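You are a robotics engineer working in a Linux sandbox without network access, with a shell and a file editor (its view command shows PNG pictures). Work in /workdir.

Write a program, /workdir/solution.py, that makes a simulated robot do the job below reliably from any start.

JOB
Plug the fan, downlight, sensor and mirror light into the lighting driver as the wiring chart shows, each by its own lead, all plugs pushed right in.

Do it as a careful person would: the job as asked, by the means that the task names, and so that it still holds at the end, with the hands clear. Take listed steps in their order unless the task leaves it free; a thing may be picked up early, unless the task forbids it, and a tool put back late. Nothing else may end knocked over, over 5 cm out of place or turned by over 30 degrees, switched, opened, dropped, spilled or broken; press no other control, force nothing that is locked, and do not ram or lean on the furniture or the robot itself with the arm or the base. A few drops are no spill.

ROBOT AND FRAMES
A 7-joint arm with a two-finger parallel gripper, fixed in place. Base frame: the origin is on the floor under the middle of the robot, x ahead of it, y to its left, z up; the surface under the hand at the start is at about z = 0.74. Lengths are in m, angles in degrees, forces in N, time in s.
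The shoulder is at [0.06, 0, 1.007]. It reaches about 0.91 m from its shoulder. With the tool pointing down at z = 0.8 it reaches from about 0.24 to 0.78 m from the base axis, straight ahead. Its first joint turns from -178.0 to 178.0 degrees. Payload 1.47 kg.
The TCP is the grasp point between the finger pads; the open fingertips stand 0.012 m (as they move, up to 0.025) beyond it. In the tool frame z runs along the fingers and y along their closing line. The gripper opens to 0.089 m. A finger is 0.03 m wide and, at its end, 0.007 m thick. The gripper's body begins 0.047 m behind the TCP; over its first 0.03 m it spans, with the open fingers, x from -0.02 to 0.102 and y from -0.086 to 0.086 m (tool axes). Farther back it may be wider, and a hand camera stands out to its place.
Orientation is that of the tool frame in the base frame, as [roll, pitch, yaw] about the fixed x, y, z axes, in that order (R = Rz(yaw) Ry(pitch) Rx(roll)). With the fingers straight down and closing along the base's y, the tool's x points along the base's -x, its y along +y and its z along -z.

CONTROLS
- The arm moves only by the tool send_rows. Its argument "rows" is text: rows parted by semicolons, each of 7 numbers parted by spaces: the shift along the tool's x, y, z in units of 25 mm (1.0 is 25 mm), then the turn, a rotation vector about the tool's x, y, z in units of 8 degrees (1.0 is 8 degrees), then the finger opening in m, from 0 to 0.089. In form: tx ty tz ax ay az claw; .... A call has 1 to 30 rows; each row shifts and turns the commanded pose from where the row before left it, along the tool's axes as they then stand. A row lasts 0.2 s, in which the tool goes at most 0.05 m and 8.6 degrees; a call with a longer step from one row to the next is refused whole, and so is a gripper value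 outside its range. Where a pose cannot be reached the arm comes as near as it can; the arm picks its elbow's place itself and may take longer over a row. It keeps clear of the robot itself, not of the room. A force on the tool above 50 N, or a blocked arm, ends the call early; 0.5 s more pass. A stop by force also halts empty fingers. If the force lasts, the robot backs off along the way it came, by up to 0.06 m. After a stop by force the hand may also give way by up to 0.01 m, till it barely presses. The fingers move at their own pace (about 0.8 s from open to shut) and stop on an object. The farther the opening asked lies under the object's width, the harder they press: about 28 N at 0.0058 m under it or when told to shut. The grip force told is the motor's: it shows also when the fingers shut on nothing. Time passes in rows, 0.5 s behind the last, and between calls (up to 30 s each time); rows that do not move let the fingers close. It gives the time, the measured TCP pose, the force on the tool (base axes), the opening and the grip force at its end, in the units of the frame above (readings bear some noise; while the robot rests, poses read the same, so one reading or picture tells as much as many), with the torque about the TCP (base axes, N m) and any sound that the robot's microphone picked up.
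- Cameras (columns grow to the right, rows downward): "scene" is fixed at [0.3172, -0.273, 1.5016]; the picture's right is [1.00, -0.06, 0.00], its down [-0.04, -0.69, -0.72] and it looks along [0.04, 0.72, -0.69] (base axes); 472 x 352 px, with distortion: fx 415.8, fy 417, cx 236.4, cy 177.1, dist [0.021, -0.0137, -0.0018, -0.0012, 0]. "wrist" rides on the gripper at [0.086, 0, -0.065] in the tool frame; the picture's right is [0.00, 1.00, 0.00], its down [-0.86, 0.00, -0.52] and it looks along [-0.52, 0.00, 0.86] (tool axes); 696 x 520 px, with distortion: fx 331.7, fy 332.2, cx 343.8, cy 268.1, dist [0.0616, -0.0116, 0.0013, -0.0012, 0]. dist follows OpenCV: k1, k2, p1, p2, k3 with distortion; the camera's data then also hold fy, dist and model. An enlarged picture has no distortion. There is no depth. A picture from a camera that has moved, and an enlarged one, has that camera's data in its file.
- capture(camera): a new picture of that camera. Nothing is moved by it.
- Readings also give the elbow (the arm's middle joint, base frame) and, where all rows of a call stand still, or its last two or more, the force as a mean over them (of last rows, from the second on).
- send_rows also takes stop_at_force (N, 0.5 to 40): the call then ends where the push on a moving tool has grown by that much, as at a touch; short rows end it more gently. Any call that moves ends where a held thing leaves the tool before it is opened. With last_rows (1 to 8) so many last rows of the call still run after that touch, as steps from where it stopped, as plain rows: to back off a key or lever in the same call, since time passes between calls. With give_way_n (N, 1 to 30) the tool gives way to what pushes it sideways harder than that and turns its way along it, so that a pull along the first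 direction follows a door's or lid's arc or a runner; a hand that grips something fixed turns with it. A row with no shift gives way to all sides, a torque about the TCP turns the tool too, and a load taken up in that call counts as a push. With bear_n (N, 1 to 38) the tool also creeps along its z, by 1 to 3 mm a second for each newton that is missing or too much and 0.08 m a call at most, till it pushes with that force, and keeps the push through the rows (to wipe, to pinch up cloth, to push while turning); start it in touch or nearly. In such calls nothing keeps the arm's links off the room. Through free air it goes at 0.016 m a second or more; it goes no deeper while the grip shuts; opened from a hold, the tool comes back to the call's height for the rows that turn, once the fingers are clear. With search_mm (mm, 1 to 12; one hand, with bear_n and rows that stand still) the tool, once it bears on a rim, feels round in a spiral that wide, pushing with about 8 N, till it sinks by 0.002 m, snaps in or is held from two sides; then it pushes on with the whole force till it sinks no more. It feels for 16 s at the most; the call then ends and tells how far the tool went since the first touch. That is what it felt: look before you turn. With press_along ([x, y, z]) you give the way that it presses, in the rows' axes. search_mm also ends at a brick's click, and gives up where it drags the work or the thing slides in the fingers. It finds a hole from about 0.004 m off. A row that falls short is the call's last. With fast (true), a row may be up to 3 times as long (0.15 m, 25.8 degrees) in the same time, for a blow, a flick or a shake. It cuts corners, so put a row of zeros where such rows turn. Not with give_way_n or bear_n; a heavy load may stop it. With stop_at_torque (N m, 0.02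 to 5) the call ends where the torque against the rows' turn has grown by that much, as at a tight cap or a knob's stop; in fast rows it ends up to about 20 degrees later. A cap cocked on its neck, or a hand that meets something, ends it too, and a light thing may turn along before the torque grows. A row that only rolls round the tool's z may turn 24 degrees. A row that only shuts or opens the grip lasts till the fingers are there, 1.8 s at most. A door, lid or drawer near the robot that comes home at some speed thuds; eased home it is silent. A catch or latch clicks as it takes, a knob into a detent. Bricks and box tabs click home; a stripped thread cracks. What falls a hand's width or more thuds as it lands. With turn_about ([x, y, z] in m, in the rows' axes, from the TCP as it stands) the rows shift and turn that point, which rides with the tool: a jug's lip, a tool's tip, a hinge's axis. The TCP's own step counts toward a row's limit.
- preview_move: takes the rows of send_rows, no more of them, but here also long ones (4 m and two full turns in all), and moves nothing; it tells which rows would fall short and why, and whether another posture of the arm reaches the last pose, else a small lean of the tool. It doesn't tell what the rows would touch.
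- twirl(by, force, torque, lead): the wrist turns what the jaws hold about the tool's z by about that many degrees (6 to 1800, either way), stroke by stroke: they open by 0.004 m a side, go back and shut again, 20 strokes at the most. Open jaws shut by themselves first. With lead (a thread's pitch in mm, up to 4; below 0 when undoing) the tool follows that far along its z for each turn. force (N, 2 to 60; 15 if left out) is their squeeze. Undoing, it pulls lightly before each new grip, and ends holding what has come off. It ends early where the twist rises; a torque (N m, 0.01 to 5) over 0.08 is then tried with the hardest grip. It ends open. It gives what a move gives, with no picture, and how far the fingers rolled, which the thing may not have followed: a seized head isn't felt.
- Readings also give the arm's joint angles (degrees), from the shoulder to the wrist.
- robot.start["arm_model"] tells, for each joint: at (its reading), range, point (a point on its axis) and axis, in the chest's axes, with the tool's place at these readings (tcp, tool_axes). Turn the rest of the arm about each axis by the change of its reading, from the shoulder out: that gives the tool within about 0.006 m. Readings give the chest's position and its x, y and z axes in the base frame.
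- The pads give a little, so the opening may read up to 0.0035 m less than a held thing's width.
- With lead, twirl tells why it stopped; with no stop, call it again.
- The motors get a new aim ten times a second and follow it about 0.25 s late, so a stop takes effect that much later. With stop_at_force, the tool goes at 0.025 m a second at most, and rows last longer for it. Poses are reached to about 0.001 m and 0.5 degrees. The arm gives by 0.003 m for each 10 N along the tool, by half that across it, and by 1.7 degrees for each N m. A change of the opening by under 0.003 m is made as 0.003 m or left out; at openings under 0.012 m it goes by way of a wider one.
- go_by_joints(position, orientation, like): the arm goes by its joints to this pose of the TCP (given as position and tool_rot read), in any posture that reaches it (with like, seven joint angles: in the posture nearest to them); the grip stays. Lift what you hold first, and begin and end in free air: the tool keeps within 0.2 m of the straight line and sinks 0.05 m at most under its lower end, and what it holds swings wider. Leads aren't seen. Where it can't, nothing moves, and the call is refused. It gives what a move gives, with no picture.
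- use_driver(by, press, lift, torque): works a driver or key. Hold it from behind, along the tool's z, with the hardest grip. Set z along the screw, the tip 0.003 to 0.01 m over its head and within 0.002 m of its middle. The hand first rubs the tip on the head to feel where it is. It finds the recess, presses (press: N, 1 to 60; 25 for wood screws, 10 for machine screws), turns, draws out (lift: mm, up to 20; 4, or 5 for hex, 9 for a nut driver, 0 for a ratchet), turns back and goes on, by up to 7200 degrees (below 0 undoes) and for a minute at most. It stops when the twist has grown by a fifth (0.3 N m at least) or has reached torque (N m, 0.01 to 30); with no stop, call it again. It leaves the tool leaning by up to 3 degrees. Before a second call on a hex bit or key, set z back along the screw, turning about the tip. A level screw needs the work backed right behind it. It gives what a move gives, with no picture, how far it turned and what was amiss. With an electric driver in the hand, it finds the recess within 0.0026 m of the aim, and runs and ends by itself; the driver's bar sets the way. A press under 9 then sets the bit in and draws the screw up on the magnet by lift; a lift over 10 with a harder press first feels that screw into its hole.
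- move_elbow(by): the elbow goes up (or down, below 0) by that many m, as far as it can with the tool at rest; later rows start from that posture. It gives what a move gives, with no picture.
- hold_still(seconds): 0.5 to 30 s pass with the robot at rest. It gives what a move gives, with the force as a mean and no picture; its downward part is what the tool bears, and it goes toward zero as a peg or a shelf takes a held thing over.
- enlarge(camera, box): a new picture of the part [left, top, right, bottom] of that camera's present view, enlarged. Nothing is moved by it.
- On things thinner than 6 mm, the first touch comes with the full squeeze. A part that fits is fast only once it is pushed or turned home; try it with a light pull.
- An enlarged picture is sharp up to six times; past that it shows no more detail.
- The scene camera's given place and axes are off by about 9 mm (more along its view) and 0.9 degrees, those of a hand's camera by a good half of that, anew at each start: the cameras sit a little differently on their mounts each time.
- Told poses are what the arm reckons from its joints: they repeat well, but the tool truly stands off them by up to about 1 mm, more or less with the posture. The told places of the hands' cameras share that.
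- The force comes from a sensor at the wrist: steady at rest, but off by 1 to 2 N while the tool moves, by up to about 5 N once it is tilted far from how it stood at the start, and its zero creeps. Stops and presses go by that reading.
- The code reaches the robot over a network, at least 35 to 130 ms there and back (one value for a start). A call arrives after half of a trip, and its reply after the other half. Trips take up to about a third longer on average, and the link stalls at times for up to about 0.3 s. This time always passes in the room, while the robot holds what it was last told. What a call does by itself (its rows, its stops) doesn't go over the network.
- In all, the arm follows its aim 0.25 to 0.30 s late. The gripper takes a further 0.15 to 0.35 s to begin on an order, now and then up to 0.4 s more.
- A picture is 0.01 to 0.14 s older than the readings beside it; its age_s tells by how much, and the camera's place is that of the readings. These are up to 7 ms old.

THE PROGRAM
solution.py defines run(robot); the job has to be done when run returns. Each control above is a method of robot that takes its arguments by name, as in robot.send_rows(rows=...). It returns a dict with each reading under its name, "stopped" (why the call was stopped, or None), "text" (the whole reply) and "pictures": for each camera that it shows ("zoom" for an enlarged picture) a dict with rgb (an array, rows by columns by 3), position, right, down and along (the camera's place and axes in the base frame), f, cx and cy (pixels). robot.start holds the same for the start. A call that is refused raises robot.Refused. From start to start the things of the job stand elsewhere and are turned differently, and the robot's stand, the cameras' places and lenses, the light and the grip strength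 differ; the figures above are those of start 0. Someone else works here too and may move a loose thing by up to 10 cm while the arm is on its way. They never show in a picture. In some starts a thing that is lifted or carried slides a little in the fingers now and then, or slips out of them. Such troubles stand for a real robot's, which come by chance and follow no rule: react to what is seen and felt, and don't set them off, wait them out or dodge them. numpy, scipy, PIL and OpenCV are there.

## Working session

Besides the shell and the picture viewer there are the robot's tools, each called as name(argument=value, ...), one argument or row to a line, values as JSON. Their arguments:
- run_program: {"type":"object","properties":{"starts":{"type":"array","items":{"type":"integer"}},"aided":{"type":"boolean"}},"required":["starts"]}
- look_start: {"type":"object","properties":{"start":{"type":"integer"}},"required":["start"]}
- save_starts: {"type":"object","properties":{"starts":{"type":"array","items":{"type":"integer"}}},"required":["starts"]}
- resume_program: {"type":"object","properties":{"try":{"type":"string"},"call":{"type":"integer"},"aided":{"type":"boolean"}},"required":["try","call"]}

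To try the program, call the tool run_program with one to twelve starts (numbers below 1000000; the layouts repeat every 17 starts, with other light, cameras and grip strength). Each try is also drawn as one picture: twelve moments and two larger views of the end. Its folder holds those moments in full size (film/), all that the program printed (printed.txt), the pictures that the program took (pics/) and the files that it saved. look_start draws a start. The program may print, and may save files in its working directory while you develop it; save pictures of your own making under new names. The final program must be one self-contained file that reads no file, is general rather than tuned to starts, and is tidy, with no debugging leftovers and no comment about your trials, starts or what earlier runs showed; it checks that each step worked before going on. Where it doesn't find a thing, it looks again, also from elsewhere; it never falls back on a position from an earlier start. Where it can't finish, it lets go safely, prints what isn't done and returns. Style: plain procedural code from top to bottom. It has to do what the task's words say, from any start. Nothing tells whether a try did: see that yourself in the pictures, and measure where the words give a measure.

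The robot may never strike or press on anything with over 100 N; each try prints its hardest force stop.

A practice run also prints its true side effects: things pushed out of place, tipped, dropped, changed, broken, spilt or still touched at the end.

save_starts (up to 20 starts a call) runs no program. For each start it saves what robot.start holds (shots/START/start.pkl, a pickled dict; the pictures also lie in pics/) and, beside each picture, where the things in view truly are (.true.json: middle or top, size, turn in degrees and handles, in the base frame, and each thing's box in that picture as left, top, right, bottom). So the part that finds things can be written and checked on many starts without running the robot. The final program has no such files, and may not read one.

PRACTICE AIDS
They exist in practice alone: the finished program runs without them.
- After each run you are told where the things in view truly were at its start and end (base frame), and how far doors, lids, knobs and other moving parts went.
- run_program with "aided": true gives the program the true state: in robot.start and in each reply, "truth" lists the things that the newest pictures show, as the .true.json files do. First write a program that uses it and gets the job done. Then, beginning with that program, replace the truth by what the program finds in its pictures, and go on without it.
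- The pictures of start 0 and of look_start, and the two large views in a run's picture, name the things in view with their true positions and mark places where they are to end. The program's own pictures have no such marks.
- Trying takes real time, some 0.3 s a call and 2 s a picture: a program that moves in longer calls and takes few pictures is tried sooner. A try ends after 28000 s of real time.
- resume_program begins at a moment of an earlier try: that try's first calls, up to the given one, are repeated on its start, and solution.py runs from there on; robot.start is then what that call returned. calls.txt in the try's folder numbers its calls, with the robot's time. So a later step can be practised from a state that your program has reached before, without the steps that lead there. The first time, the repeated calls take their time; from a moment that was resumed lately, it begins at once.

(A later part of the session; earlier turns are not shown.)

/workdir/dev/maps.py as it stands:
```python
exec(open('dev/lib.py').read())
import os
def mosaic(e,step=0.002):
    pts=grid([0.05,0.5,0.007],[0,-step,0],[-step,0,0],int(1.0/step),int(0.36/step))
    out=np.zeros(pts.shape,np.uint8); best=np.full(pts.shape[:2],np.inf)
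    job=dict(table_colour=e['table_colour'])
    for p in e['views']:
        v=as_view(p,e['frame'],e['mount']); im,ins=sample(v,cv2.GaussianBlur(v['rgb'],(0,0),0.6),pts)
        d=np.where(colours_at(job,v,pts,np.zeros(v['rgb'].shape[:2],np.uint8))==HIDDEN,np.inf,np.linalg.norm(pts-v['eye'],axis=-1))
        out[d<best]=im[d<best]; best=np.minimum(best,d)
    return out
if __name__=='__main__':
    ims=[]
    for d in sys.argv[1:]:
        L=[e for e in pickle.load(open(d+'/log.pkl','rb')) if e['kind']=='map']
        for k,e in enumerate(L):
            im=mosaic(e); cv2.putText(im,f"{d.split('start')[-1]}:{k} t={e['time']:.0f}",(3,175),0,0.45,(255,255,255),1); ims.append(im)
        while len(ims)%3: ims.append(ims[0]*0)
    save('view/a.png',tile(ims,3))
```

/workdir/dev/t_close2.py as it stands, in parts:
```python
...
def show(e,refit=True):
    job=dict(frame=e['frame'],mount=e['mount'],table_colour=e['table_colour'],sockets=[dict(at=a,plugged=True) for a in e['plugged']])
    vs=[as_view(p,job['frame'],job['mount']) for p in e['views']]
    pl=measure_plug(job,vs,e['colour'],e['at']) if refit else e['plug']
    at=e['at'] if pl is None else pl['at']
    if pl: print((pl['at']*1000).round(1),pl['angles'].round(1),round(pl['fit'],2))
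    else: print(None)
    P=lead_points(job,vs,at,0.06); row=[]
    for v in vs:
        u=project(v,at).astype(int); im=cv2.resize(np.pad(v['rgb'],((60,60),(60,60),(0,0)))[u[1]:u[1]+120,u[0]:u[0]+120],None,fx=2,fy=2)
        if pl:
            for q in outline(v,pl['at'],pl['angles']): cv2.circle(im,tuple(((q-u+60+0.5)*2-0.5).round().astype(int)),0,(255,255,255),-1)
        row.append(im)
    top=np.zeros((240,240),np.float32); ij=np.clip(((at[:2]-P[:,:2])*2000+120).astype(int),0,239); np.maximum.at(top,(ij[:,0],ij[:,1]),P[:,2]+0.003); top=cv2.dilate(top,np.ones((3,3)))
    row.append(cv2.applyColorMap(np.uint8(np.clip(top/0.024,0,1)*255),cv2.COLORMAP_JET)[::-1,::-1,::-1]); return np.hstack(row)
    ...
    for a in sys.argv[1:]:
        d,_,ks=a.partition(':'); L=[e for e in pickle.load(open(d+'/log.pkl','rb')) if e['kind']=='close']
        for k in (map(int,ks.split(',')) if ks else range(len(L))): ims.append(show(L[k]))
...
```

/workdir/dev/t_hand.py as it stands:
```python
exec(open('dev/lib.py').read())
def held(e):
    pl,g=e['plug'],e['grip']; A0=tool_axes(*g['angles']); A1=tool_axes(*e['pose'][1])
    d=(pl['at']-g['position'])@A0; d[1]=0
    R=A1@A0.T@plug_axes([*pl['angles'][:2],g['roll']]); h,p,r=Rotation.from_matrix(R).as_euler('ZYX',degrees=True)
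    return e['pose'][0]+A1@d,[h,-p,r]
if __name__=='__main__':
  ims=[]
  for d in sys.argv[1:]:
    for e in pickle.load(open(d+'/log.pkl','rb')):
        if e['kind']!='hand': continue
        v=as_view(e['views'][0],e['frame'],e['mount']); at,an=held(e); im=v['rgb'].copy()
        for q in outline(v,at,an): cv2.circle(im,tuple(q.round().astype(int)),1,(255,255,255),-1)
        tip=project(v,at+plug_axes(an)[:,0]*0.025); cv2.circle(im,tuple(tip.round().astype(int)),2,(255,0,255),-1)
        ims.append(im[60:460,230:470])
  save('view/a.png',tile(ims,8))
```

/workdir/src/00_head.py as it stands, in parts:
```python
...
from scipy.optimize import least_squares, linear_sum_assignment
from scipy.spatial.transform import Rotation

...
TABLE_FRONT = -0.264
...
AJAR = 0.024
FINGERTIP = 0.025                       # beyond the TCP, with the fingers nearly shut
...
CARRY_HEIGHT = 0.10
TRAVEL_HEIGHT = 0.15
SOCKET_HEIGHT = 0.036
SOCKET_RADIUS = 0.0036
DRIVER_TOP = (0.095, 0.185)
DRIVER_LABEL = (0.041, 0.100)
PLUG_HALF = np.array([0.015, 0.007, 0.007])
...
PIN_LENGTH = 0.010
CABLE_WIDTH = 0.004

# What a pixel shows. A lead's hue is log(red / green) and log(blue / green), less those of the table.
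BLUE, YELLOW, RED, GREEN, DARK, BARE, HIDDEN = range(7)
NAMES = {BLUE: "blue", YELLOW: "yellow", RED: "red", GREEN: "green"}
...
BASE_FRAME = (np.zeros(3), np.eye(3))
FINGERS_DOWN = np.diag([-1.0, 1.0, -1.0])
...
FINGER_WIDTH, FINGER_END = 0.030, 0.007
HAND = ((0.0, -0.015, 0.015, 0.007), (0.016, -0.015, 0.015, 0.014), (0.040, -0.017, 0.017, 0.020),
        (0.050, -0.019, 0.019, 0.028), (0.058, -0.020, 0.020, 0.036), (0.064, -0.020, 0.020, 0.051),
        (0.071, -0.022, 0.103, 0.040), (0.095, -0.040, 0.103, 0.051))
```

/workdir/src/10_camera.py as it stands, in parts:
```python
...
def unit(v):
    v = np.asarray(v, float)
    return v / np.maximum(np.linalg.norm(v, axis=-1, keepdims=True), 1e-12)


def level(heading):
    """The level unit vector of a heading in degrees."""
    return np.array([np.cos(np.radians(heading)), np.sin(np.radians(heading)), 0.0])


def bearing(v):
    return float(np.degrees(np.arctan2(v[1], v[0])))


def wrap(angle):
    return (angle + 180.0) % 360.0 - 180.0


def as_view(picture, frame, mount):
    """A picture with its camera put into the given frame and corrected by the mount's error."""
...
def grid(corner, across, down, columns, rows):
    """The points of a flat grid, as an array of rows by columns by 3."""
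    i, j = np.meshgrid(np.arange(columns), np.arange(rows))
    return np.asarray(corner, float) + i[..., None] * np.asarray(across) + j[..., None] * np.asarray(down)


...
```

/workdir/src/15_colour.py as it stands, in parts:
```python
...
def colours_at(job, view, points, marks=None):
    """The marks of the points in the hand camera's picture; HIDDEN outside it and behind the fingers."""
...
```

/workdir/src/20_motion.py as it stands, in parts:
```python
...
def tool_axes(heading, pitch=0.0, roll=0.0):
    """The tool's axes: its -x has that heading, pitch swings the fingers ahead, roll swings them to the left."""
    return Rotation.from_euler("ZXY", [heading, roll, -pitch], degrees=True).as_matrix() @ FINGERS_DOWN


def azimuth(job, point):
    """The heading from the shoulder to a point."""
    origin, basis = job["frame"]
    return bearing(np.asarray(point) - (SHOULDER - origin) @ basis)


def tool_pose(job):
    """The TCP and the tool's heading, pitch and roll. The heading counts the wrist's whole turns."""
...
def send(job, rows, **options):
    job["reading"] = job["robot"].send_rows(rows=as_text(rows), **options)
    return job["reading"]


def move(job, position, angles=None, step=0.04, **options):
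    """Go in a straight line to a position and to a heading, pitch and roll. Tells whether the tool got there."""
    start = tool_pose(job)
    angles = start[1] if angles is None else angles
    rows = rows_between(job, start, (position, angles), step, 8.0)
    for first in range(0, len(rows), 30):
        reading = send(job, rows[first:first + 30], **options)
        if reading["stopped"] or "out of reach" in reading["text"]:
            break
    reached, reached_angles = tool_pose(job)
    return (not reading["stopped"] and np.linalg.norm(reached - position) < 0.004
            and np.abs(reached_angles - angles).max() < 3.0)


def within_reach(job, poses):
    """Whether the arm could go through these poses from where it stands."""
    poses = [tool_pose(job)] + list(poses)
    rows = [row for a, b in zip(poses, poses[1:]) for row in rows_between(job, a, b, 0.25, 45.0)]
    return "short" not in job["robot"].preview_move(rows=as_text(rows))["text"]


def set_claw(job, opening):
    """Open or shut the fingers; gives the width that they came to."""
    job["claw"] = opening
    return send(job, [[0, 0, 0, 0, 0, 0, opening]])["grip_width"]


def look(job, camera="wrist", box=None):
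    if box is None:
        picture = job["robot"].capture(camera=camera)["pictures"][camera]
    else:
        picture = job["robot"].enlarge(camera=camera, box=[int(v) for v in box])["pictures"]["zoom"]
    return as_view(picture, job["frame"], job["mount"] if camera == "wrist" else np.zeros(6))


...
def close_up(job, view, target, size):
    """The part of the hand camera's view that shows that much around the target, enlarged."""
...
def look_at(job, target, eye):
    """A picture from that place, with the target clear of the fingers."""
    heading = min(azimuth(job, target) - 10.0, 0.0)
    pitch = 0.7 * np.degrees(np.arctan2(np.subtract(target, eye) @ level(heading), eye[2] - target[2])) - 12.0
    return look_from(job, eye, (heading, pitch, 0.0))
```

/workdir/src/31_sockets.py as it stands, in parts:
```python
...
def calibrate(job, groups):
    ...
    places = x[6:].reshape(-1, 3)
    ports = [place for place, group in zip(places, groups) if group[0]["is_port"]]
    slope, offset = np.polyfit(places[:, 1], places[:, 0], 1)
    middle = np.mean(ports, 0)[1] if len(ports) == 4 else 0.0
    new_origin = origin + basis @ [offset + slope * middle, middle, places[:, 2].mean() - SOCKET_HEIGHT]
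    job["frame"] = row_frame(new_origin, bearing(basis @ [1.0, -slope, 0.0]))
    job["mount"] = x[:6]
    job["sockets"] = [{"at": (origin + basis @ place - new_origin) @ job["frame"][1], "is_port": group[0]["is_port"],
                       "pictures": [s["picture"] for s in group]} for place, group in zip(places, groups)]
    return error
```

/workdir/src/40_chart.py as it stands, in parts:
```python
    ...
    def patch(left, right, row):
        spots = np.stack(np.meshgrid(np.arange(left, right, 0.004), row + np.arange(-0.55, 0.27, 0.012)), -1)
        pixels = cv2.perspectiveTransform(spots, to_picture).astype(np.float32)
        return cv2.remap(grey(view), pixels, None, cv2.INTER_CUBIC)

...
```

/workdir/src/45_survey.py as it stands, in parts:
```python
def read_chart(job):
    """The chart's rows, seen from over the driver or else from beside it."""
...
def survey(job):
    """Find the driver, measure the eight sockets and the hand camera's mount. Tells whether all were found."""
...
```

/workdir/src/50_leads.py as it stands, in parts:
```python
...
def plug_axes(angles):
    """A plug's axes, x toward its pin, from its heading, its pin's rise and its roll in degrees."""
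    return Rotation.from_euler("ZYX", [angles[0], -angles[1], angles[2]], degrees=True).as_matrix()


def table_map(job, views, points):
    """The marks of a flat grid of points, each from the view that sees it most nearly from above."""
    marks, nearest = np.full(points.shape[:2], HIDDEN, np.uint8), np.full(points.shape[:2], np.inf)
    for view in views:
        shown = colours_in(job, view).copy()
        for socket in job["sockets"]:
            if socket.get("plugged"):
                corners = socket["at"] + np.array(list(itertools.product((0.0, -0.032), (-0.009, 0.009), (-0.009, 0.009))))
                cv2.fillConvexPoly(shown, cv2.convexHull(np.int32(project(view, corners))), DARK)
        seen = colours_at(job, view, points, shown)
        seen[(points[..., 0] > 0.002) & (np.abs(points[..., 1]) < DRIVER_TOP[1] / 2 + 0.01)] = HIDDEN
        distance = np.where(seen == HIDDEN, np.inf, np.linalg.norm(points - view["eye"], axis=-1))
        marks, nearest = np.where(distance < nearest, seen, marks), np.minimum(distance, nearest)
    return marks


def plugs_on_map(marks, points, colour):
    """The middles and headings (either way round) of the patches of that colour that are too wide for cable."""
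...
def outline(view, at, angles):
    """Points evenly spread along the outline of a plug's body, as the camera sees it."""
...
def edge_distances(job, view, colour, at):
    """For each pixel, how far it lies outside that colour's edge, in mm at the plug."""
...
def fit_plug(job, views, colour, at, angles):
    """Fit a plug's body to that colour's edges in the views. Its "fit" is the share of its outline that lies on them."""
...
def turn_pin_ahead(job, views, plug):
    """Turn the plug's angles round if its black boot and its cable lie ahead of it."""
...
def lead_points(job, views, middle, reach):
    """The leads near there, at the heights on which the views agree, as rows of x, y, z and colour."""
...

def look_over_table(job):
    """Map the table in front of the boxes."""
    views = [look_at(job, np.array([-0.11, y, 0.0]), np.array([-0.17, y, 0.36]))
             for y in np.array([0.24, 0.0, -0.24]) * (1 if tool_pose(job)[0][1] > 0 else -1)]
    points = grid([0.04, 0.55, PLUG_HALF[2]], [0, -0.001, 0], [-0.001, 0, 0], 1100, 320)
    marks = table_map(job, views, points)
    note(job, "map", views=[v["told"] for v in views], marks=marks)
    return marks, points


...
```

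```bash
cd /workdir && python3 - <<'EOF'
s=open('src/00_head.py').read()
s=s.replace("from scipy.spatial.transform import Rotation","from scipy.sparse.csgraph import dijkstra\nfrom scipy.spatial import cKDTree\nfrom scipy.spatial.transform import Rotation")
a=s.index("HAND = (")
s=s[:a]+'''HAND = ((0.0, -0.015, 0.015, 0.007), (0.016, -0.015, 0.015, 0.014), (0.043, -0.017, 0.017, 0.021),
        (0.051, -0.019, 0.019, 0.027), (0.057, -0.020, 0.020, 0.033), (0.062, -0.020, 0.020, 0.043),
        (0.066, -0.020, 0.020, 0.051), (0.071, -0.022, 0.103, 0.040), (0.095, -0.040, 0.103, 0.051))
'''
s=s.replace("CABLE_WIDTH = 0.004\n","CABLE_WIDTH = 0.004\nLEAD_LENGTH = 0.56\n")
open('src/00_head.py','w').write(s)

s=open('src/20_motion.py').read()
s=s.replace('''    return job["reading"]


def move''','''    job["heard"] += str(job["reading"].get("heard", ""))
    return job["reading"]


def move''')
s=s.replace('''    reached, reached_angles = tool_pose(job)
''','''    reached, reached_angles = tool_pose(job)
    say_move(job, position, angles, options)
''')
open('src/20_motion.py','w').write(s)

s=open('src/50_leads.py').read()
a=s.index("def look_over_table")
s=s[:a]+'''def seat(socket):
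    """Where the middle of a plug's body is when it is right in."""
    return socket["at"] - [PLUG_HALF[0], 0, 0]


def look_over_table(job):
    """Map the table in front of the boxes, and see whether the plugs that were put in are still right in."""
    views = [look_at(job, np.array([-0.19, y, 0.0]), np.array([-0.2, y, 0.38]))
             for y in np.array([0.24, 0.0, -0.24]) * (1 if tool_pose(job)[0][1] > 0 else -1)]
    for socket in job["sockets"]:
        nose = grid(socket["at"] + [-0.0045, -0.002, PLUG_HALF[2]], [-0.001, 0, 0], [0, 0.002, 0], 2, 3)
        marks = np.array([colours_at(job, view, nose) for view in views])
        if socket["plugged"] and np.sum(marks < DARK) < np.sum((marks == DARK) | (marks == BARE)):
            socket["plugged"], socket["doubted"] = False, True
            say("doubted", socket["at"] * 1000)
    points = grid([0.04, 0.55, PLUG_HALF[2]], [0, -0.001, 0], [-0.001, 0, 0], 1100, 345)
    job["map"] = table_map(job, views, points), points
    note(job, "map", views=[v["told"] for v in views], marks=job["map"][0])


def mapped_points(job):
    """The leads on the map, as rows of x, y, z and colour."""
    marks, points = (part[::2, ::2] for part in job["map"])
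    return np.column_stack([points[marks < DARK], marks[marks < DARK]])


def look_closely(job, spot):
    """Three views of a spot, the last from nearly straight above, and the same three enlarged."""
    side = 0.1 if tool_pose(job)[0][1] > spot[1] else -0.1
    eyes = ([spot[0] - 0.11, spot[1] + side, 0.19], [spot[0] - 0.11, spot[1] - side, 0.19], [min(spot[0], -0.05), spot[1], 0.23])
    views, enlarged = [], []
    for eye in eyes:
        views.append(look_at(job, spot, np.array(eye)))
        enlarged.append(close_up(job, views[-1], spot, 0.08))
    return views, enlarged


def measure_plug(job, views, enlarged, colour, spot):
    """The pose of that colour's plug at the spot; None if there is none or it can't be made out."""
    points = grid(spot + [0.04, 0.04, 0], [0, -0.001, 0], [-0.001, 0, 0], 80, 80)
    patches = plugs_on_map(table_map(job, views[-1:], points), points, colour)
    if not patches:
        return None
    middle, heading = min(patches, key=lambda patch: np.linalg.norm(patch[0] - spot))
    for rise, swing in ((0.0, 0), (0.01, 0), (0.0, 90), (0.022, 0)):
        plug = fit_plug(job, enlarged, colour, middle + [0, 0, rise], [heading + swing, 0, 0])
        if plug["fit"] > 0.6:
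            turn_pin_ahead(job, views, plug)
            say("   raw", plug["at"] * 1000, plug["angles"], round(plug["fit"], 2), round(plug["votes"], 2))
            if plug["at"][2] < PLUG_HALF[2] + 0.0013 and abs(plug["angles"][1]) < 6:
                plug["at"][2], plug["angles"][1] = PLUG_HALF[2], 0.0
            return plug
    return None


def along_cable(points, source):
    """How far along their lead the points are from the one next to the source."""
    tree = cKDTree(points[:, :2])
    return dijkstra(tree.sparse_distance_matrix(tree, 0.015), indices=tree.query(source[:2])[1])


def cable_holds(points, colour, source):
    """Places on that colour's cable, in order from the source on, each with the lead points that aren't part of it."""
    own = np.flatnonzero(points[:, 3] == colour)
    if len(own) < 10:
        return
    cable = points[own, :3]
    distances = along_cable(cable, source)
    for distance in np.arange(0.012, 0.3, 0.006):
        near = np.abs(distances - distance) < 0.008
        if near.sum() < 8:
            continue
        near &= np.linalg.norm(cable - cable[np.abs(distances - distance).argmin()], axis=1) < 0.014
        middle = np.median(cable[near], 0)
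        back = unit((distances[near].mean() - distances[near]) @ (cable[near] - middle) * [1, 1, 0])
        if near.sum() >= 8 and np.abs(np.cross(cable[near] - middle, back)[:, 2]).max() < 0.005:
            itself = own[(np.abs(distances - distance) < 0.03) & (np.abs(np.cross(cable - middle, back)[:, 2]) < 0.008)]
            yield {"at": middle, "angles": np.array([bearing(back), 0, 0]), "distance": distance}, np.delete(points, itself, 0)[:, :3]
'''
s=s.replace('socket.get("plugged")','socket["plugged"]')
open('src/50_leads.py','w').write(s)
s=open('src/31_sockets.py').read()
s=s.replace('''"pictures": [s["picture"] for s in group]}''','''"pictures": [s["picture"] for s in group], "plugged": False, "doubted": False}''').replace(''' "doubted": False} for place''',''' "doubted": False}
                      for place''')
open('src/31_sockets.py','w').write(s)
EOF
cat > src/60_grasp.py <<'EOF'
# ---------------------------------------------------------------- choosing a grip

def box_points(middle):
    """Points near there on the front and top of the row of boxes, and on the fans, domes and tubes that stand on them."""
    plain = [(0.0, z) for z in np.arange(0, 0.071, 0.005)] + [(x, 0.071) for x in np.arange(0, 0.1, 0.005)]
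    tall = ([(x, 0.080) for x in np.arange(0.008, 0.03, 0.005)] + [(0.032, z) for z in np.arange(0.08, 0.118, 0.005)]
            + [(x, 0.117) for x in np.arange(0.032, 0.1, 0.005)])
    return np.array([(x, y, z) for y in np.arange(middle[1] - 0.13, middle[1] + 0.13, 0.005)
                     for x, z in plain + (tall if abs(y) > DRIVER_TOP[1] / 2 + 0.03 else [])])


def hand_gaps(position, angles, opening, points):
    """How far each point is from the hand, which is taken as solid between its fingers; below 0 inside it."""
    local = (points - position) @ tool_axes(*angles)
    x, y, up = local[:, 0], np.abs(local[:, 1]) - opening / 2, FINGERTIP - local[:, 2]
    gaps = np.full(len(points), np.inf)
    for above, front, back, side in HAND:
        outside = np.stack([np.maximum(front - x, x - back), y - side, above - up])
        gaps = np.minimum(gaps, np.linalg.norm(np.maximum(outside, 0), axis=0) + np.minimum(outside.max(0), 0))
    return gaps


def clear_of_boxes(start, end):
    """Whether the hand keeps off the boxes on a straight move from one pose to another."""
    return all(hand_gaps(position, angles, AJAR, box_points(position)).min() > 0.001
               for position, angles in zip(np.linspace(start[0], end[0], 6)[1:], np.linspace(start[1], end[1], 6)[1:]))


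def wrist_strain(job, position, angles):
    """By how many degrees the last joint would be past its end if the elbow didn't give way."""
    return max(0.0, abs(angles[0] - azimuth(job, position) + 180.0) - 175.0)


def grip_choices(leans, rolls, backs, openings, floors):
    """All grips with these leans and rolls of the hand, shifts toward the cable, openings and fingertip heights.

    The turn is the hand's heading less the plug's: at -180 the camera is on the pin's side."""
    return [{"turn": turn, "lean": lean, "roll": roll, "back": back, "opening": opening, "floor": floor,
             "cost": abs(lean) / 12 + abs(roll) / 8 + (turn == -180) + abs(back - backs[0]) * 100 + (openings[0] - opening) * 100}
            for turn, lean, roll, back, opening, floor in itertools.product((0, -180, -360), leans, rolls, backs, openings, floors)]


def place_grip(thing, grip):
    """The grip's TCP and angles on a thing, and how far the fingertips then pass the thing's middle."""
    flip = -1 if grip["turn"] == -180 else 1
    angles = np.array([thing["angles"][0] + grip["turn"], flip * grip["lean"], flip * grip["roll"]], float)
    axes = tool_axes(*angles)
    droop = FINGER_WIDTH / 2 * abs(axes[2, 0]) + (grip["opening"] / 2 + FINGER_END) * abs(axes[2, 1])
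    beyond = min(0.006, (thing["at"][2] - grip["floor"] - droop) / -axes[2, 2])
    position = thing["at"] - plug_axes(thing["angles"])[:, 0] * grip["back"] + axes[:, 2] * (beyond - FINGERTIP)
    return {**grip, "position": position, "angles": angles, "beyond": beyond}


def clear_grips(job, thing, obstacles, choices, least_beyond):
    """Those of the grips on a thing that keep the hand off the boxes and the other leads, the best first."""
    boxes, grips = box_points(thing["at"]), []
    obstacles = obstacles[np.linalg.norm(obstacles[:, :2] - thing["at"][:2], axis=1) < 0.07]
    for grip in (place_grip(thing, choice) for choice in choices):
        pose = grip["position"], grip["angles"]
        if grip["beyond"] < least_beyond or wrist_strain(job, *pose) > 55:
            continue
        raised = obstacles[obstacles[:, 2] > grip["floor"] - 0.0005]
        touch = np.clip(0.0025 - hand_gaps(*pose, grip["opening"], raised), 0, None).sum() / 0.03
        if touch < 1 and hand_gaps(*pose, grip["opening"], boxes).min() > 0.002:
            grip["touch"] = touch
            grip["cost"] += 3 * touch + 200 * max(0.0, 0.005 - grip["beyond"]) + wrist_strain(job, *pose) / 30
            grips.append(grip)
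    return sorted(grips, key=lambda grip: grip["cost"])


def other_than(plug, points):
    """The lead points that aren't the plug's own body or the start of its own cable."""
    local = (points[:, :3] - plug["at"]) @ plug_axes([*plug["angles"][:2], 0])
    own = (points[:, 3] == plug["colour"]) & (np.abs(local[:, 0] + 0.012) < 0.033) & (np.abs(local[:, 1]) < 0.0115)
    return points[~own, :3]


def hover(grip):
    return grip["position"] - 0.075 * tool_axes(*grip["angles"])[:, 2], grip["angles"]


def can_carry(job, grip, position, angles):
    """Whether the arm can get into a grip, and from there over to a pose."""
    return within_reach(job, [hover(grip), (grip["position"], grip["angles"]), hover(grip),
                              (position + [-0.03, 0, 0.045], angles), (position, angles)])


def seated_pose(plug, grip, socket, roll):
    """The TCP and angles at which the held plug is right in the socket, rolled by that much about its pin."""
    aim = Rotation.from_euler("x", roll, degrees=True).as_matrix() @ plug_axes([*plug["angles"][:2], grip["roll"]]).T
    heading, roll, pitch = Rotation.from_matrix(aim @ tool_axes(*grip["angles"]) @ FINGERS_DOWN).as_euler("ZXY", degrees=True)
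    return seat(socket) + aim @ (grip["position"] - plug["at"]), np.array([grip["turn"] + wrap(heading - grip["turn"]), -pitch, roll])


def grip_for_plugging(job, plug, points, socket):
    """A grip in which the plug can be picked up and pushed into the socket; None if there is none."""
    choices = grip_choices((0, 10, 20), (0, 8, -8, 15, -15), (0.007, 0.003, 0.012), (AJAR, 0.02), (0.001, 0.0048))
    boxes, plans, postures = box_points(socket["at"]), [], set()
    for grip in clear_grips(job, plug, other_than(plug, points), choices, 0.0005):
        for roll in (0,) if socket["is_port"] else (0, 15, -15):
            posture, seated = (grip["turn"], grip["lean"], grip["roll"], roll), seated_pose(plug, grip, socket, roll)
            if posture not in postures and wrist_strain(job, *seated) < 55 and hand_gaps(*seated, AJAR, boxes).min() > 0.002:
                postures.add(posture)
                plans.append((grip["cost"] + abs(roll) / 10 + wrist_strain(job, *seated) / 30, {**grip, "socket_roll": roll}, seated))
    for _, grip, seated in sorted(plans, key=lambda plan: plan[0])[:30]:
        if can_carry(job, grip, seated[0] + [0.008, 0, 0], seated[1]):
            return grip
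    return None


def free_spots(job, colour, spot):
    """Places to lay down the plug that now lies at the spot: roomy, near it, and within its lead's length."""
    points = mapped_points(job)
    own = np.flatnonzero(points[:, 3] == colour)
    others = np.delete(points, own[along_cable(points[own], spot) < 0.16], 0) if len(own) else points
    spots = grid([-0.08, 0.33, PLUG_HALF[2]], [0, -0.015, 0], [-0.015, 0, 0], 45, 9).reshape(-1, 3)
    for socket in job["wiring"][colour]:
        if socket["plugged"]:
            spots = spots[np.linalg.norm(spots - socket["at"], axis=1) < 0.38]
    room = cKDTree(others[:, :2]).query(spots[:, :2])[0]
    return spots, 0.2 * np.linalg.norm(spots - spot, axis=1) - np.minimum(room, 0.04)


def laying_pose(thing, grip, spot, turn):
    """The TCP and angles that lay the held thing down at a spot, turned by that much."""
    swing = Rotation.from_euler("z", turn, degrees=True).as_matrix()
    return spot + swing @ (grip["position"] - thing["at"]), grip["angles"] + [turn, 0, 0]


def where_to_lay(job, plug, grip):
    """The pose in which to lay a gripped plug down in the open, if possible turned toward the boxes."""
    spots, costs = free_spots(job, plug["colour"], plug["at"])
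    toward_boxes = -float(np.clip(plug["angles"][0], -60, 60))
    for k, turn in itertools.product(np.argsort(costs)[:12], (toward_boxes, 0.0)):
        position, angles = laying_pose(plug, grip, spots[k], turn)
        if clear_of_boxes((position + [0, 0, 0.05], angles), (position, angles)) and can_carry(job, grip, position, angles):
            return position, angles
    return None


def where_to_drag(job, colour, spot, hold, grip):
    """The pose to which to drag a hold on the cable so that the plug at the spot follows it into the open."""
    spots, costs = free_spots(job, colour, spot)
    pulls = unit((spots - spot) * [1, 1, 0])
    turns = wrap(np.degrees(np.arctan2(pulls[:, 1], pulls[:, 0])) - hold["angles"][0] - 180)
    ends = spots + pulls * hold["distance"]
    costs = costs + np.abs(turns) * 0.0002 + np.maximum(0.05 - np.linalg.norm(spots - spot, axis=1), 0)
    costs[(ends[:, 0] > -0.04) | (ends[:, 0] < TABLE_FRONT + 0.01)] += 1
    for k in np.argsort(costs)[:25]:
        position, angles = laying_pose(hold, grip, ends[k], float(np.clip(turns[k], -60, 60)))
        lift = np.array([0, 0, DRAG_LIFT])
        if (clear_of_boxes((grip["position"] + lift, grip["angles"]), (position + lift, angles))
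                and clear_of_boxes((position + lift, angles), (position, angles)) and can_carry(job, grip, position, angles)):
            return position, angles
    return None
EOF
cat > src/70_act.py <<'EOF'
# ---------------------------------------------------------------- handling the plugs

def rise(job):
    """Go straight up, if the tool is too low to travel."""
    position = tool_pose(job)[0]
    if position[2] < TRAVEL_HEIGHT:
        move(job, [position[0], position[1], TRAVEL_HEIGHT])


def let_go(job, opening=AJAR):
    """Open the fingers and draw them back along their own length."""
    set_claw(job, opening)
    position, angles = tool_pose(job)
    move(job, position - 0.05 * tool_axes(*angles)[:, 2], step=0.01, stop_at_force=SNAG_FORCE)
    rise(job)
    job["claw"] = AJAR


def reach_for(job, grip):
    """Bring the hand over a grip."""
    position, angles = hover(grip)
    job["claw"] = grip["opening"]
    return move(job, [position[0], position[1], TRAVEL_HEIGHT], angles) and move(job, position, angles)


def close_on(job, grip, least, most):
    """Lower the hand gently into a grip and shut it. Unless it then holds something of that width, it lets go again."""
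    move(job, grip["position"] - 0.04 * tool_axes(*grip["angles"])[:, 2], grip["angles"], step=0.02)
    move(job, grip["position"], grip["angles"], step=0.004, stop_at_force=TOUCH_FORCE)
    short = np.linalg.norm(tool_pose(job)[0] - grip["position"])
    held = short < np.clip(grip["beyond"] + 0.001, 0.002, 0.0045) and least < set_claw(job, 0.0) < most
    say("   grip", held, "short", round(short * 1000, 1), "width", job["reading"]["grip_width"], job["reading"]["grasp_force"])
    if not held:
        let_go(job, grip["opening"])
    return held


def pick_up(job, plug, grip):
    """Grip the plug, provided that it still lies where it was measured."""
    if reach_for(job, grip):
        view = look(job)
        edge = edge_distances(job, view, plug["colour"], plug["at"])
        misses = ndimage.map_coordinates(edge, outline(view, plug["at"], plug["angles"]).T[::-1], order=1, mode="nearest")
        note(job, "hover", views=[view["told"]], plug=plug, share=np.mean(np.abs(misses) < 1.5))
        if np.mean(np.abs(misses) < 1.5) > 0.45 and close_on(job, grip, 0.012, 0.0165):
            grip["position"], grip["angles"] = tool_pose(job)
            return True
        say("   not picked, share", np.mean(np.abs(misses) < 1.5))
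    rise(job)
    return False


def haul(job, position, angles=None):
    """Move with a lead in the hand, stopping if it catches or slips out."""
    return move(job, position, angles, step=0.02, stop_at_force=SNAG_FORCE)


def carry(job, position, angles):
    """Take the held plug up, over and down to a pose."""
    start = tool_pose(job)[0]
    return (haul(job, [start[0], start[1], CARRY_HEIGHT])
            and haul(job, [min(start[0], -0.06), start[1], CARRY_HEIGHT])
            and haul(job, [min(position[0], -0.06), position[1], CARRY_HEIGHT], angles)
            and haul(job, position, angles))


def lay_down(job, height):
    """Lower what the hand holds till it touches or the TCP is at that height, and let go."""
    position, angles = tool_pose(job)
    for x in np.arange(position[0], position[0] - 0.1, -0.02):
        if job["reading"]["grip_width"] > 0.001 and clear_of_boxes(([x, *position[1:]], angles), ([x, position[1], height], angles)):
            haul(job, [x, *position[1:]])
            move(job, [*tool_pose(job)[0][:2], height], step=0.004, stop_at_force=TOUCH_FORCE)
            break
    let_go(job)


def press(job, force, rows, **options):
    """Bear on the socket with that force."""
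    ahead = [float(part) for part in tool_axes(*tool_pose(job)[1])[0]]
    send(job, [[0, 0, 0, 0, 0, 0, job["claw"]]] * rows, bear_n=force, press_along=ahead, **options)
    say("   press", force, options, (tool_pose(job)[0] - job["seated"]) * 1000, job["heard"], job["reading"]["grip_width"])


def push_home(job, position, angles):
    """Push the held plug into its socket, feeling for the hole if need be. Tells whether it snapped in."""
    job["heard"] = ""
    job["seated"] = position
    move(job, position + [0.004, 0, 0], angles, step=0.001, stop_at_force=5)
    say("   touch", (tool_pose(job)[0] - position) * 1000)
    for search in (0, 4, 7):
        if "snap" in job["heard"] and search or job["reading"]["grip_width"] < 0.01:
            break
        if search:
            press(job, 20, 3, search_mm=search)
        press(job, PUSH_FORCE + search, 8)
        press(job, 1, 6)
    off = tool_pose(job)[0] - position
    return "snap" in job["heard"] and "pop" not in job["heard"] and np.linalg.norm(off[1:]) < 0.012


def plug_in(job, plug, grip, socket):
    """Pick the plug up and put it into the socket; if it won't go in, lay it down again."""
    if not pick_up(job, plug, grip):
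        return
    position, angles = seated_pose(plug, grip, socket, grip["socket_roll"])
    table_level = grip["position"][2] - plug["at"][2] + PLUG_HALF[2]
    if (plug["at"] + plug_axes(plug["angles"])[:, 0] * (PLUG_HALF[0] + PIN_LENGTH))[0] > -0.002:
        haul(job, grip["position"] - level(plug["angles"][0]) * 0.015)
    if carry(job, position - [0.03, 0, 0], angles) and haul(job, position - [0.018, 0, 0], angles):
        note(job, "hand", views=[look(job, box=[250, 270, 440, 470])["told"]], plug=plug, grip=dict(grip), pose=tool_pose(job))
        if push_home(job, position, angles):
            socket["plugged"] = True
            let_go(job)
            return
        move(job, tool_pose(job)[0] - [0.03, 0, 0], step=0.003, stop_at_force=25)
        laying = where_to_lay(job, {**plug, "angles": np.zeros(3), "at": seat(socket)}, {**grip, "position": position, "angles": angles})
        if laying is not None:
            carry(job, laying[0] + [0, 0, 0.02], laying[1])
    lay_down(job, table_level)


def shift_plug(job, plug, points):
    """Take a plug that can't be gripped well, by any part of its body, and lay it in the open. Tells whether it tried."""
    choices = grip_choices((0, 15, -15), (0, 10, -10, 20, -20, 28, -28), (0.004, -0.005, 0.013, -0.014, 0.022, -0.023),
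                           (AJAR, 0.019), (0.001, 0.0048))
    postures = {}
    for grip in clear_grips(job, plug, other_than(plug, points), choices, -0.002):
        postures.setdefault((grip["turn"], grip["lean"], grip["roll"]), grip)
    for grip in list(postures.values())[:6]:
        laying = can_carry(job, grip, *hover(grip)) and where_to_lay(job, plug, grip)
        if laying:
            say("   shift", grip_text(grip), "to", laying[0] * 1000, laying[1])
            if pick_up(job, plug, grip):
                slid = grip["position"] - level(plug["angles"][0]) * np.sign(grip["back"]) * 0.035 + [0, 0, 0.003]
                if abs(grip["back"]) > 0.01 and clear_of_boxes((grip["position"], grip["angles"]), (slid, grip["angles"])):
                    haul(job, slid)
                carry(job, laying[0] + [0, 0, 0.02], laying[1])
                lay_down(job, laying[0][2])
            return True
    return False


def first_hold(job, points, colour, source, skip):
    """The first place on the cable, past that distance from the source, where it can be gripped, and the grips for it."""
    choices = grip_choices((0, 10, -10), (0,), (0.0,), (0.02, 0.015), (-0.002,))
    for hold, obstacles in cable_holds(points, colour, source):
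        if hold["distance"] >= skip and hold["at"][0] > TABLE_FRONT + 0.005:
            grips = clear_grips(job, hold, obstacles, choices, 0.0005)
            if grips:
                return hold, grips
    return None, []


def drag_plug(job, colour, spot, skip):
    """Take the cable next to a plug and drag the plug into the open. Tells whether it tried."""
    rough, _ = first_hold(job, mapped_points(job) - [0, 0, 0.004, 0], colour, spot, skip)
    if rough is None:
        return False
    views, _ = look_closely(job, rough["at"])
    points = lead_points(job, views, rough["at"], 0.06)
    hold, grips = first_hold(job, points, colour, rough["at"] + level(rough["angles"][0]) * 0.02, 0.012)
    note(job, "cable", views=[v["told"] for v in views], at=rough["at"], colour=colour, plug=None, points=points)
    say("   drag", rough["at"] * 1000, rough["distance"], hold and hold["at"] * 1000, len(grips))
    if hold is None:
        return False
    hold["distance"] += rough["distance"] - 0.02
    for grip in grips[:6]:
        laying = can_carry(job, grip, *hover(grip)) and where_to_drag(job, colour, spot, hold, grip)
        if laying:
            say("   drag", grip_text(grip), "to", laying[0] * 1000, laying[1])
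            if reach_for(job, grip) and close_on(job, grip, 0.001, 0.01):
                lift = np.array([0, 0, DRAG_LIFT])
                if haul(job, grip["position"] + lift):
                    haul(job, laying[0] + lift, laying[1])
                lay_down(job, laying[0][2])
            rise(job)
            return True
    return False
EOF
cat > src/80_plan.py <<'EOF'
# ---------------------------------------------------------------- what to do next

def empty_sockets(job, colour):
    return [socket for socket in job["wiring"][colour] if not socket["plugged"]]


def loose_plugs(job, colour):
    """Where the map shows that lead's loose plugs, the one farthest from the boxes first."""
    spots = [middle for middle, _ in plugs_on_map(*job["map"], colour)]
    spots.sort(key=lambda spot: spot[0] < TABLE_FRONT - 0.01)
    return sorted(spots[:len(empty_sockets(job, colour))], key=lambda spot: spot[0])


def hindrance(job, colour):
    """How much this lead, once it is plugged in, would lie over the other leads' loose plugs."""
    left, right = (socket["at"][:2] for socket in job["wiring"][colour])
    bend = (left + right) / 2 - [np.sqrt(max(LEAD_LENGTH ** 2 - np.sum((left - right) ** 2), 0)) / 2, 0]
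    course = np.concatenate([np.linspace(end, bend, 40) for end in (left, right)])
    spots = [spot for other in job["wiring"] if other != colour for spot in loose_plugs(job, other)]
    return sum(np.exp(-(np.linalg.norm(course - spot[:2], axis=1).min() / 0.035) ** 2 + spot[0] / 0.12) for spot in spots)


def next_lead(job):
    """The lead to work on: one that is half done, else the least hindering; leads that keep failing wait their turn."""
    colours = [colour for colour in job["wiring"] if empty_sockets(job, colour)]
    return min(colours, default=None,
               key=lambda colour: (len(job["tries"][colour]) // 6, len(empty_sockets(job, colour)), hindrance(job, colour)))


def socket_for(job, colour, spot, spots, middle):
    """The socket for the plug at the spot, chosen so that the lead's two legs won't cross."""
    sockets = sorted(empty_sockets(job, colour), key=lambda socket: -socket["at"][1])
    others = [other for other in spots if other is not spot]
    if len(sockets) == 2 and others:
        return sockets[int(np.cross(others[0] - spot, middle - spot)[2] > 0)]
    return min(sockets, key=lambda socket: np.linalg.norm(socket["at"] - spot))


def work_on(job, colour):
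    """Do one thing for a lead: plug in one of its plugs, or else bring one to where it can be gripped."""
    points = mapped_points(job)
    cable = points[points[:, 3] == colour, :3]
    middle = cable.mean(0) if len(cable) else np.zeros(3)
    spots = [seat(socket) for socket in empty_sockets(job, colour) if socket["doubted"]] or loose_plugs(job, colour)
    tries, awkward = job["tries"][colour], []
    for spot in spots:
        failures = sum(np.linalg.norm(spot - earlier) < 0.02 for earlier in tries)
        views, enlarged = look_closely(job, spot)
        plug, near = measure_plug(job, views, enlarged, colour, spot), lead_points(job, views, spot, 0.06)
        note(job, "close", views=[v["told"] for v in views], enlarged=[v["told"] for v in enlarged], at=spot, colour=colour, plug=plug, points=near)
        socket = socket_for(job, colour, spot, spots, middle)
        say(NAMES[colour], "t", job["reading"]["time_s"], spot * 1000, "->", round(socket["at"][1], 3), "failures", failures)
        if socket["doubted"]:
            socket["doubted"], socket["plugged"] = False, plug is not None and np.linalg.norm(plug["at"] - spot) < 0.003
            if plug is None or socket["plugged"]:
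                return
        if plug is not None:
            outward = bearing(plug["at"] - middle)
            plug["angles"][0] = outward + wrap(plug["angles"][0] - outward)
            grip = failures < 2 and grip_for_plugging(job, plug, near, socket)
            if grip:
                say("   plug in", plug["angles"], grip_text(grip))
                tries.append(spot)
                plug_in(job, plug, grip, socket)
                return
        awkward.append((spot, plug, near, failures))
    for spot, plug, near, failures in awkward:
        if plug is not None and failures < 3 and shift_plug(job, plug, near):
            tries.append(spot)
            return
    lost = [cable[cable[:, 0].argmax() if len(tries) % 3 == 2 else cable[:, 0].argmin()]] if len(cable) else []
    for spot in spots or lost:
        failures = sum(np.linalg.norm(spot - earlier) < 0.02 for earlier in tries)
        tries.append(spot)
        if drag_plug(job, colour, spot, 0.04 + 0.025 * (failures % 4)):
            return
    tries.append(middle)
EOF
cat > src/90_run.py <<'EOF'
def run(robot):
    picture = robot.start["pictures"]["wrist"]
    tool = Rotation.from_euler("xyz", robot.start["tool_rot"], degrees=True).as_matrix()
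    job = {"robot": robot, "reading": robot.start, "heard": "", "claw": AJAR, "frame": BASE_FRAME, "mount": np.zeros(6),
           "eye": np.subtract(picture["position"], robot.start["position"]) @ tool, "sockets": [],
           "tries": {colour: [] for colour in NAMES}}
    if not survey(job):
        print("Not done: the driver and the eight sockets weren't found, so nothing is plugged in.")
        return
    job["wiring"] = read_chart(job)
    if job["wiring"] is None:
        print("Not done: the wiring chart couldn't be read, so nothing is plugged in.")
        return
    look_over_table(job)
    for _ in range(MOST_STEPS):
        colour = next_lead(job)
        if colour is None:
            print("All eight plugs are in, as the chart shows.")
            return
        work_on(job, colour)
        look_over_table(job)
    for colour in job["wiring"]:
        for socket in empty_sockets(job, colour):
            print(f"Not done: the {NAMES[colour]} lead isn't plugged into {'the driver' if socket['is_port'] else 'its fitting'}.")
EOF
python3 - <<'EOF'
s=open('/workdir/src/00_head.py').read()
s=s.replace("TRAVEL_HEIGHT = 0.15\n","TRAVEL_HEIGHT = 0.15\nDRAG_LIFT = 0.02\nTOUCH_FORCE, SNAG_FORCE, PUSH_FORCE = 4, 6, 24\nMOST_STEPS = 18\n")
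open('/workdir/src/00_head.py','w').write(s)
EOF
cat > dev/common.py <<'EOF'
import pickle, time, traceback
LOG=[]; TXT=open('log.txt','w')
np.set_printoptions(precision=3,suppress=True,linewidth=200)
def note(job,kind,**k):
    e=dict(kind=kind,frame=job['frame'],mount=job['mount'],table_colour=job.get('table_colour'),plugged=[s['at'] for s in job['sockets'] if s.get('plugged')],time=job['reading']['time_s'],**k)
    for key in ('views','enlarged'):
        if key in e: e[key]=[{**p,'rgb':cv2.imencode('.png',np.asarray(p['rgb']))[1]} for p in e[key]]
    LOG.append(e)
def say(*a): print(*[np.round(x,1) if isinstance(x,np.ndarray) else round(float(x),4) if isinstance(x,float) else x for x in a],file=TXT,flush=True)
def say_move(job,position,angles,options):
    p,a=tool_pose(job); r=job['reading']
    if options.get('stop_at_force') in (4,5): return
    if r['stopped'] or np.linalg.norm(p-position)>0.004 or np.abs(a-angles).max()>3:
        say('   MOVE t',r['time_s'],np.array(position)*1000,np.array(angles,float),'got',p*1000,a,np.array(r['contact_force']),r['grip_width'],np.array(r['joint angles']),r['text'].split('\n')[-1][:110],r.get('heard',''))
def grip_text(g): return ' '.join(f"{q}={g[q]*(1000 if q in ('back','opening','beyond','floor') else 1):.3g}" for q in ('turn','lean','roll','back','opening','floor','socket_roll','beyond','touch') if q in g)
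real_run=run
def run(robot):
    t=time.time()
    try: real_run(robot)
    except Exception: say(traceback.format_exc()); print(traceback.format_exc()[-300:])
    finally: pickle.dump(LOG,open('log.pkl','wb')); say('real',round(time.time()-t),'maps',sum(e['kind']=='map' for e in LOG))
EOF
cat >> dev/lib.py <<'EOF'
def say(*a): pass
def note(*a,**k): pass
def say_move(*a): pass
def load(d):
    L=pickle.load(open(d+'/log.pkl','rb'))
    for e in L:
        for key in ('views','enlarged'):
            for p in e.get(key,[]):
                if p['rgb'].ndim<3: p['rgb']=cv2.imdecode(p['rgb'],1)
    return L
EOF
sed -i "s/pickle.load(open(d+'\/log.pkl','rb'))/load(d)/" dev/maps.py dev/t_hand.py dev/t_close2.py
python3 - <<'EOF'
s=open('/workdir/dev/t_close2.py').read()
s=s.replace("    pl=measure_plug(job,vs,e['colour'],e['at']) if refit else e['plug']","    zs=[as_view(p,job['frame'],job['mount']) for p in e.get('enlarged',[])]\n    pl=measure_plug(job,vs,zs,e['colour'],e['at']) if zs else None").replace("if e['kind']=='close'","if e['kind'] in ('close','cable')")
open('/workdir/dev/t_close2.py','w').write(s)
EOF
dev/build.sh dev/common.py; df -h /workdir | tail -1; du -sh runs
```

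```text
/dev/vda        252G  2.2G   79G   3% /
635M	runs
```

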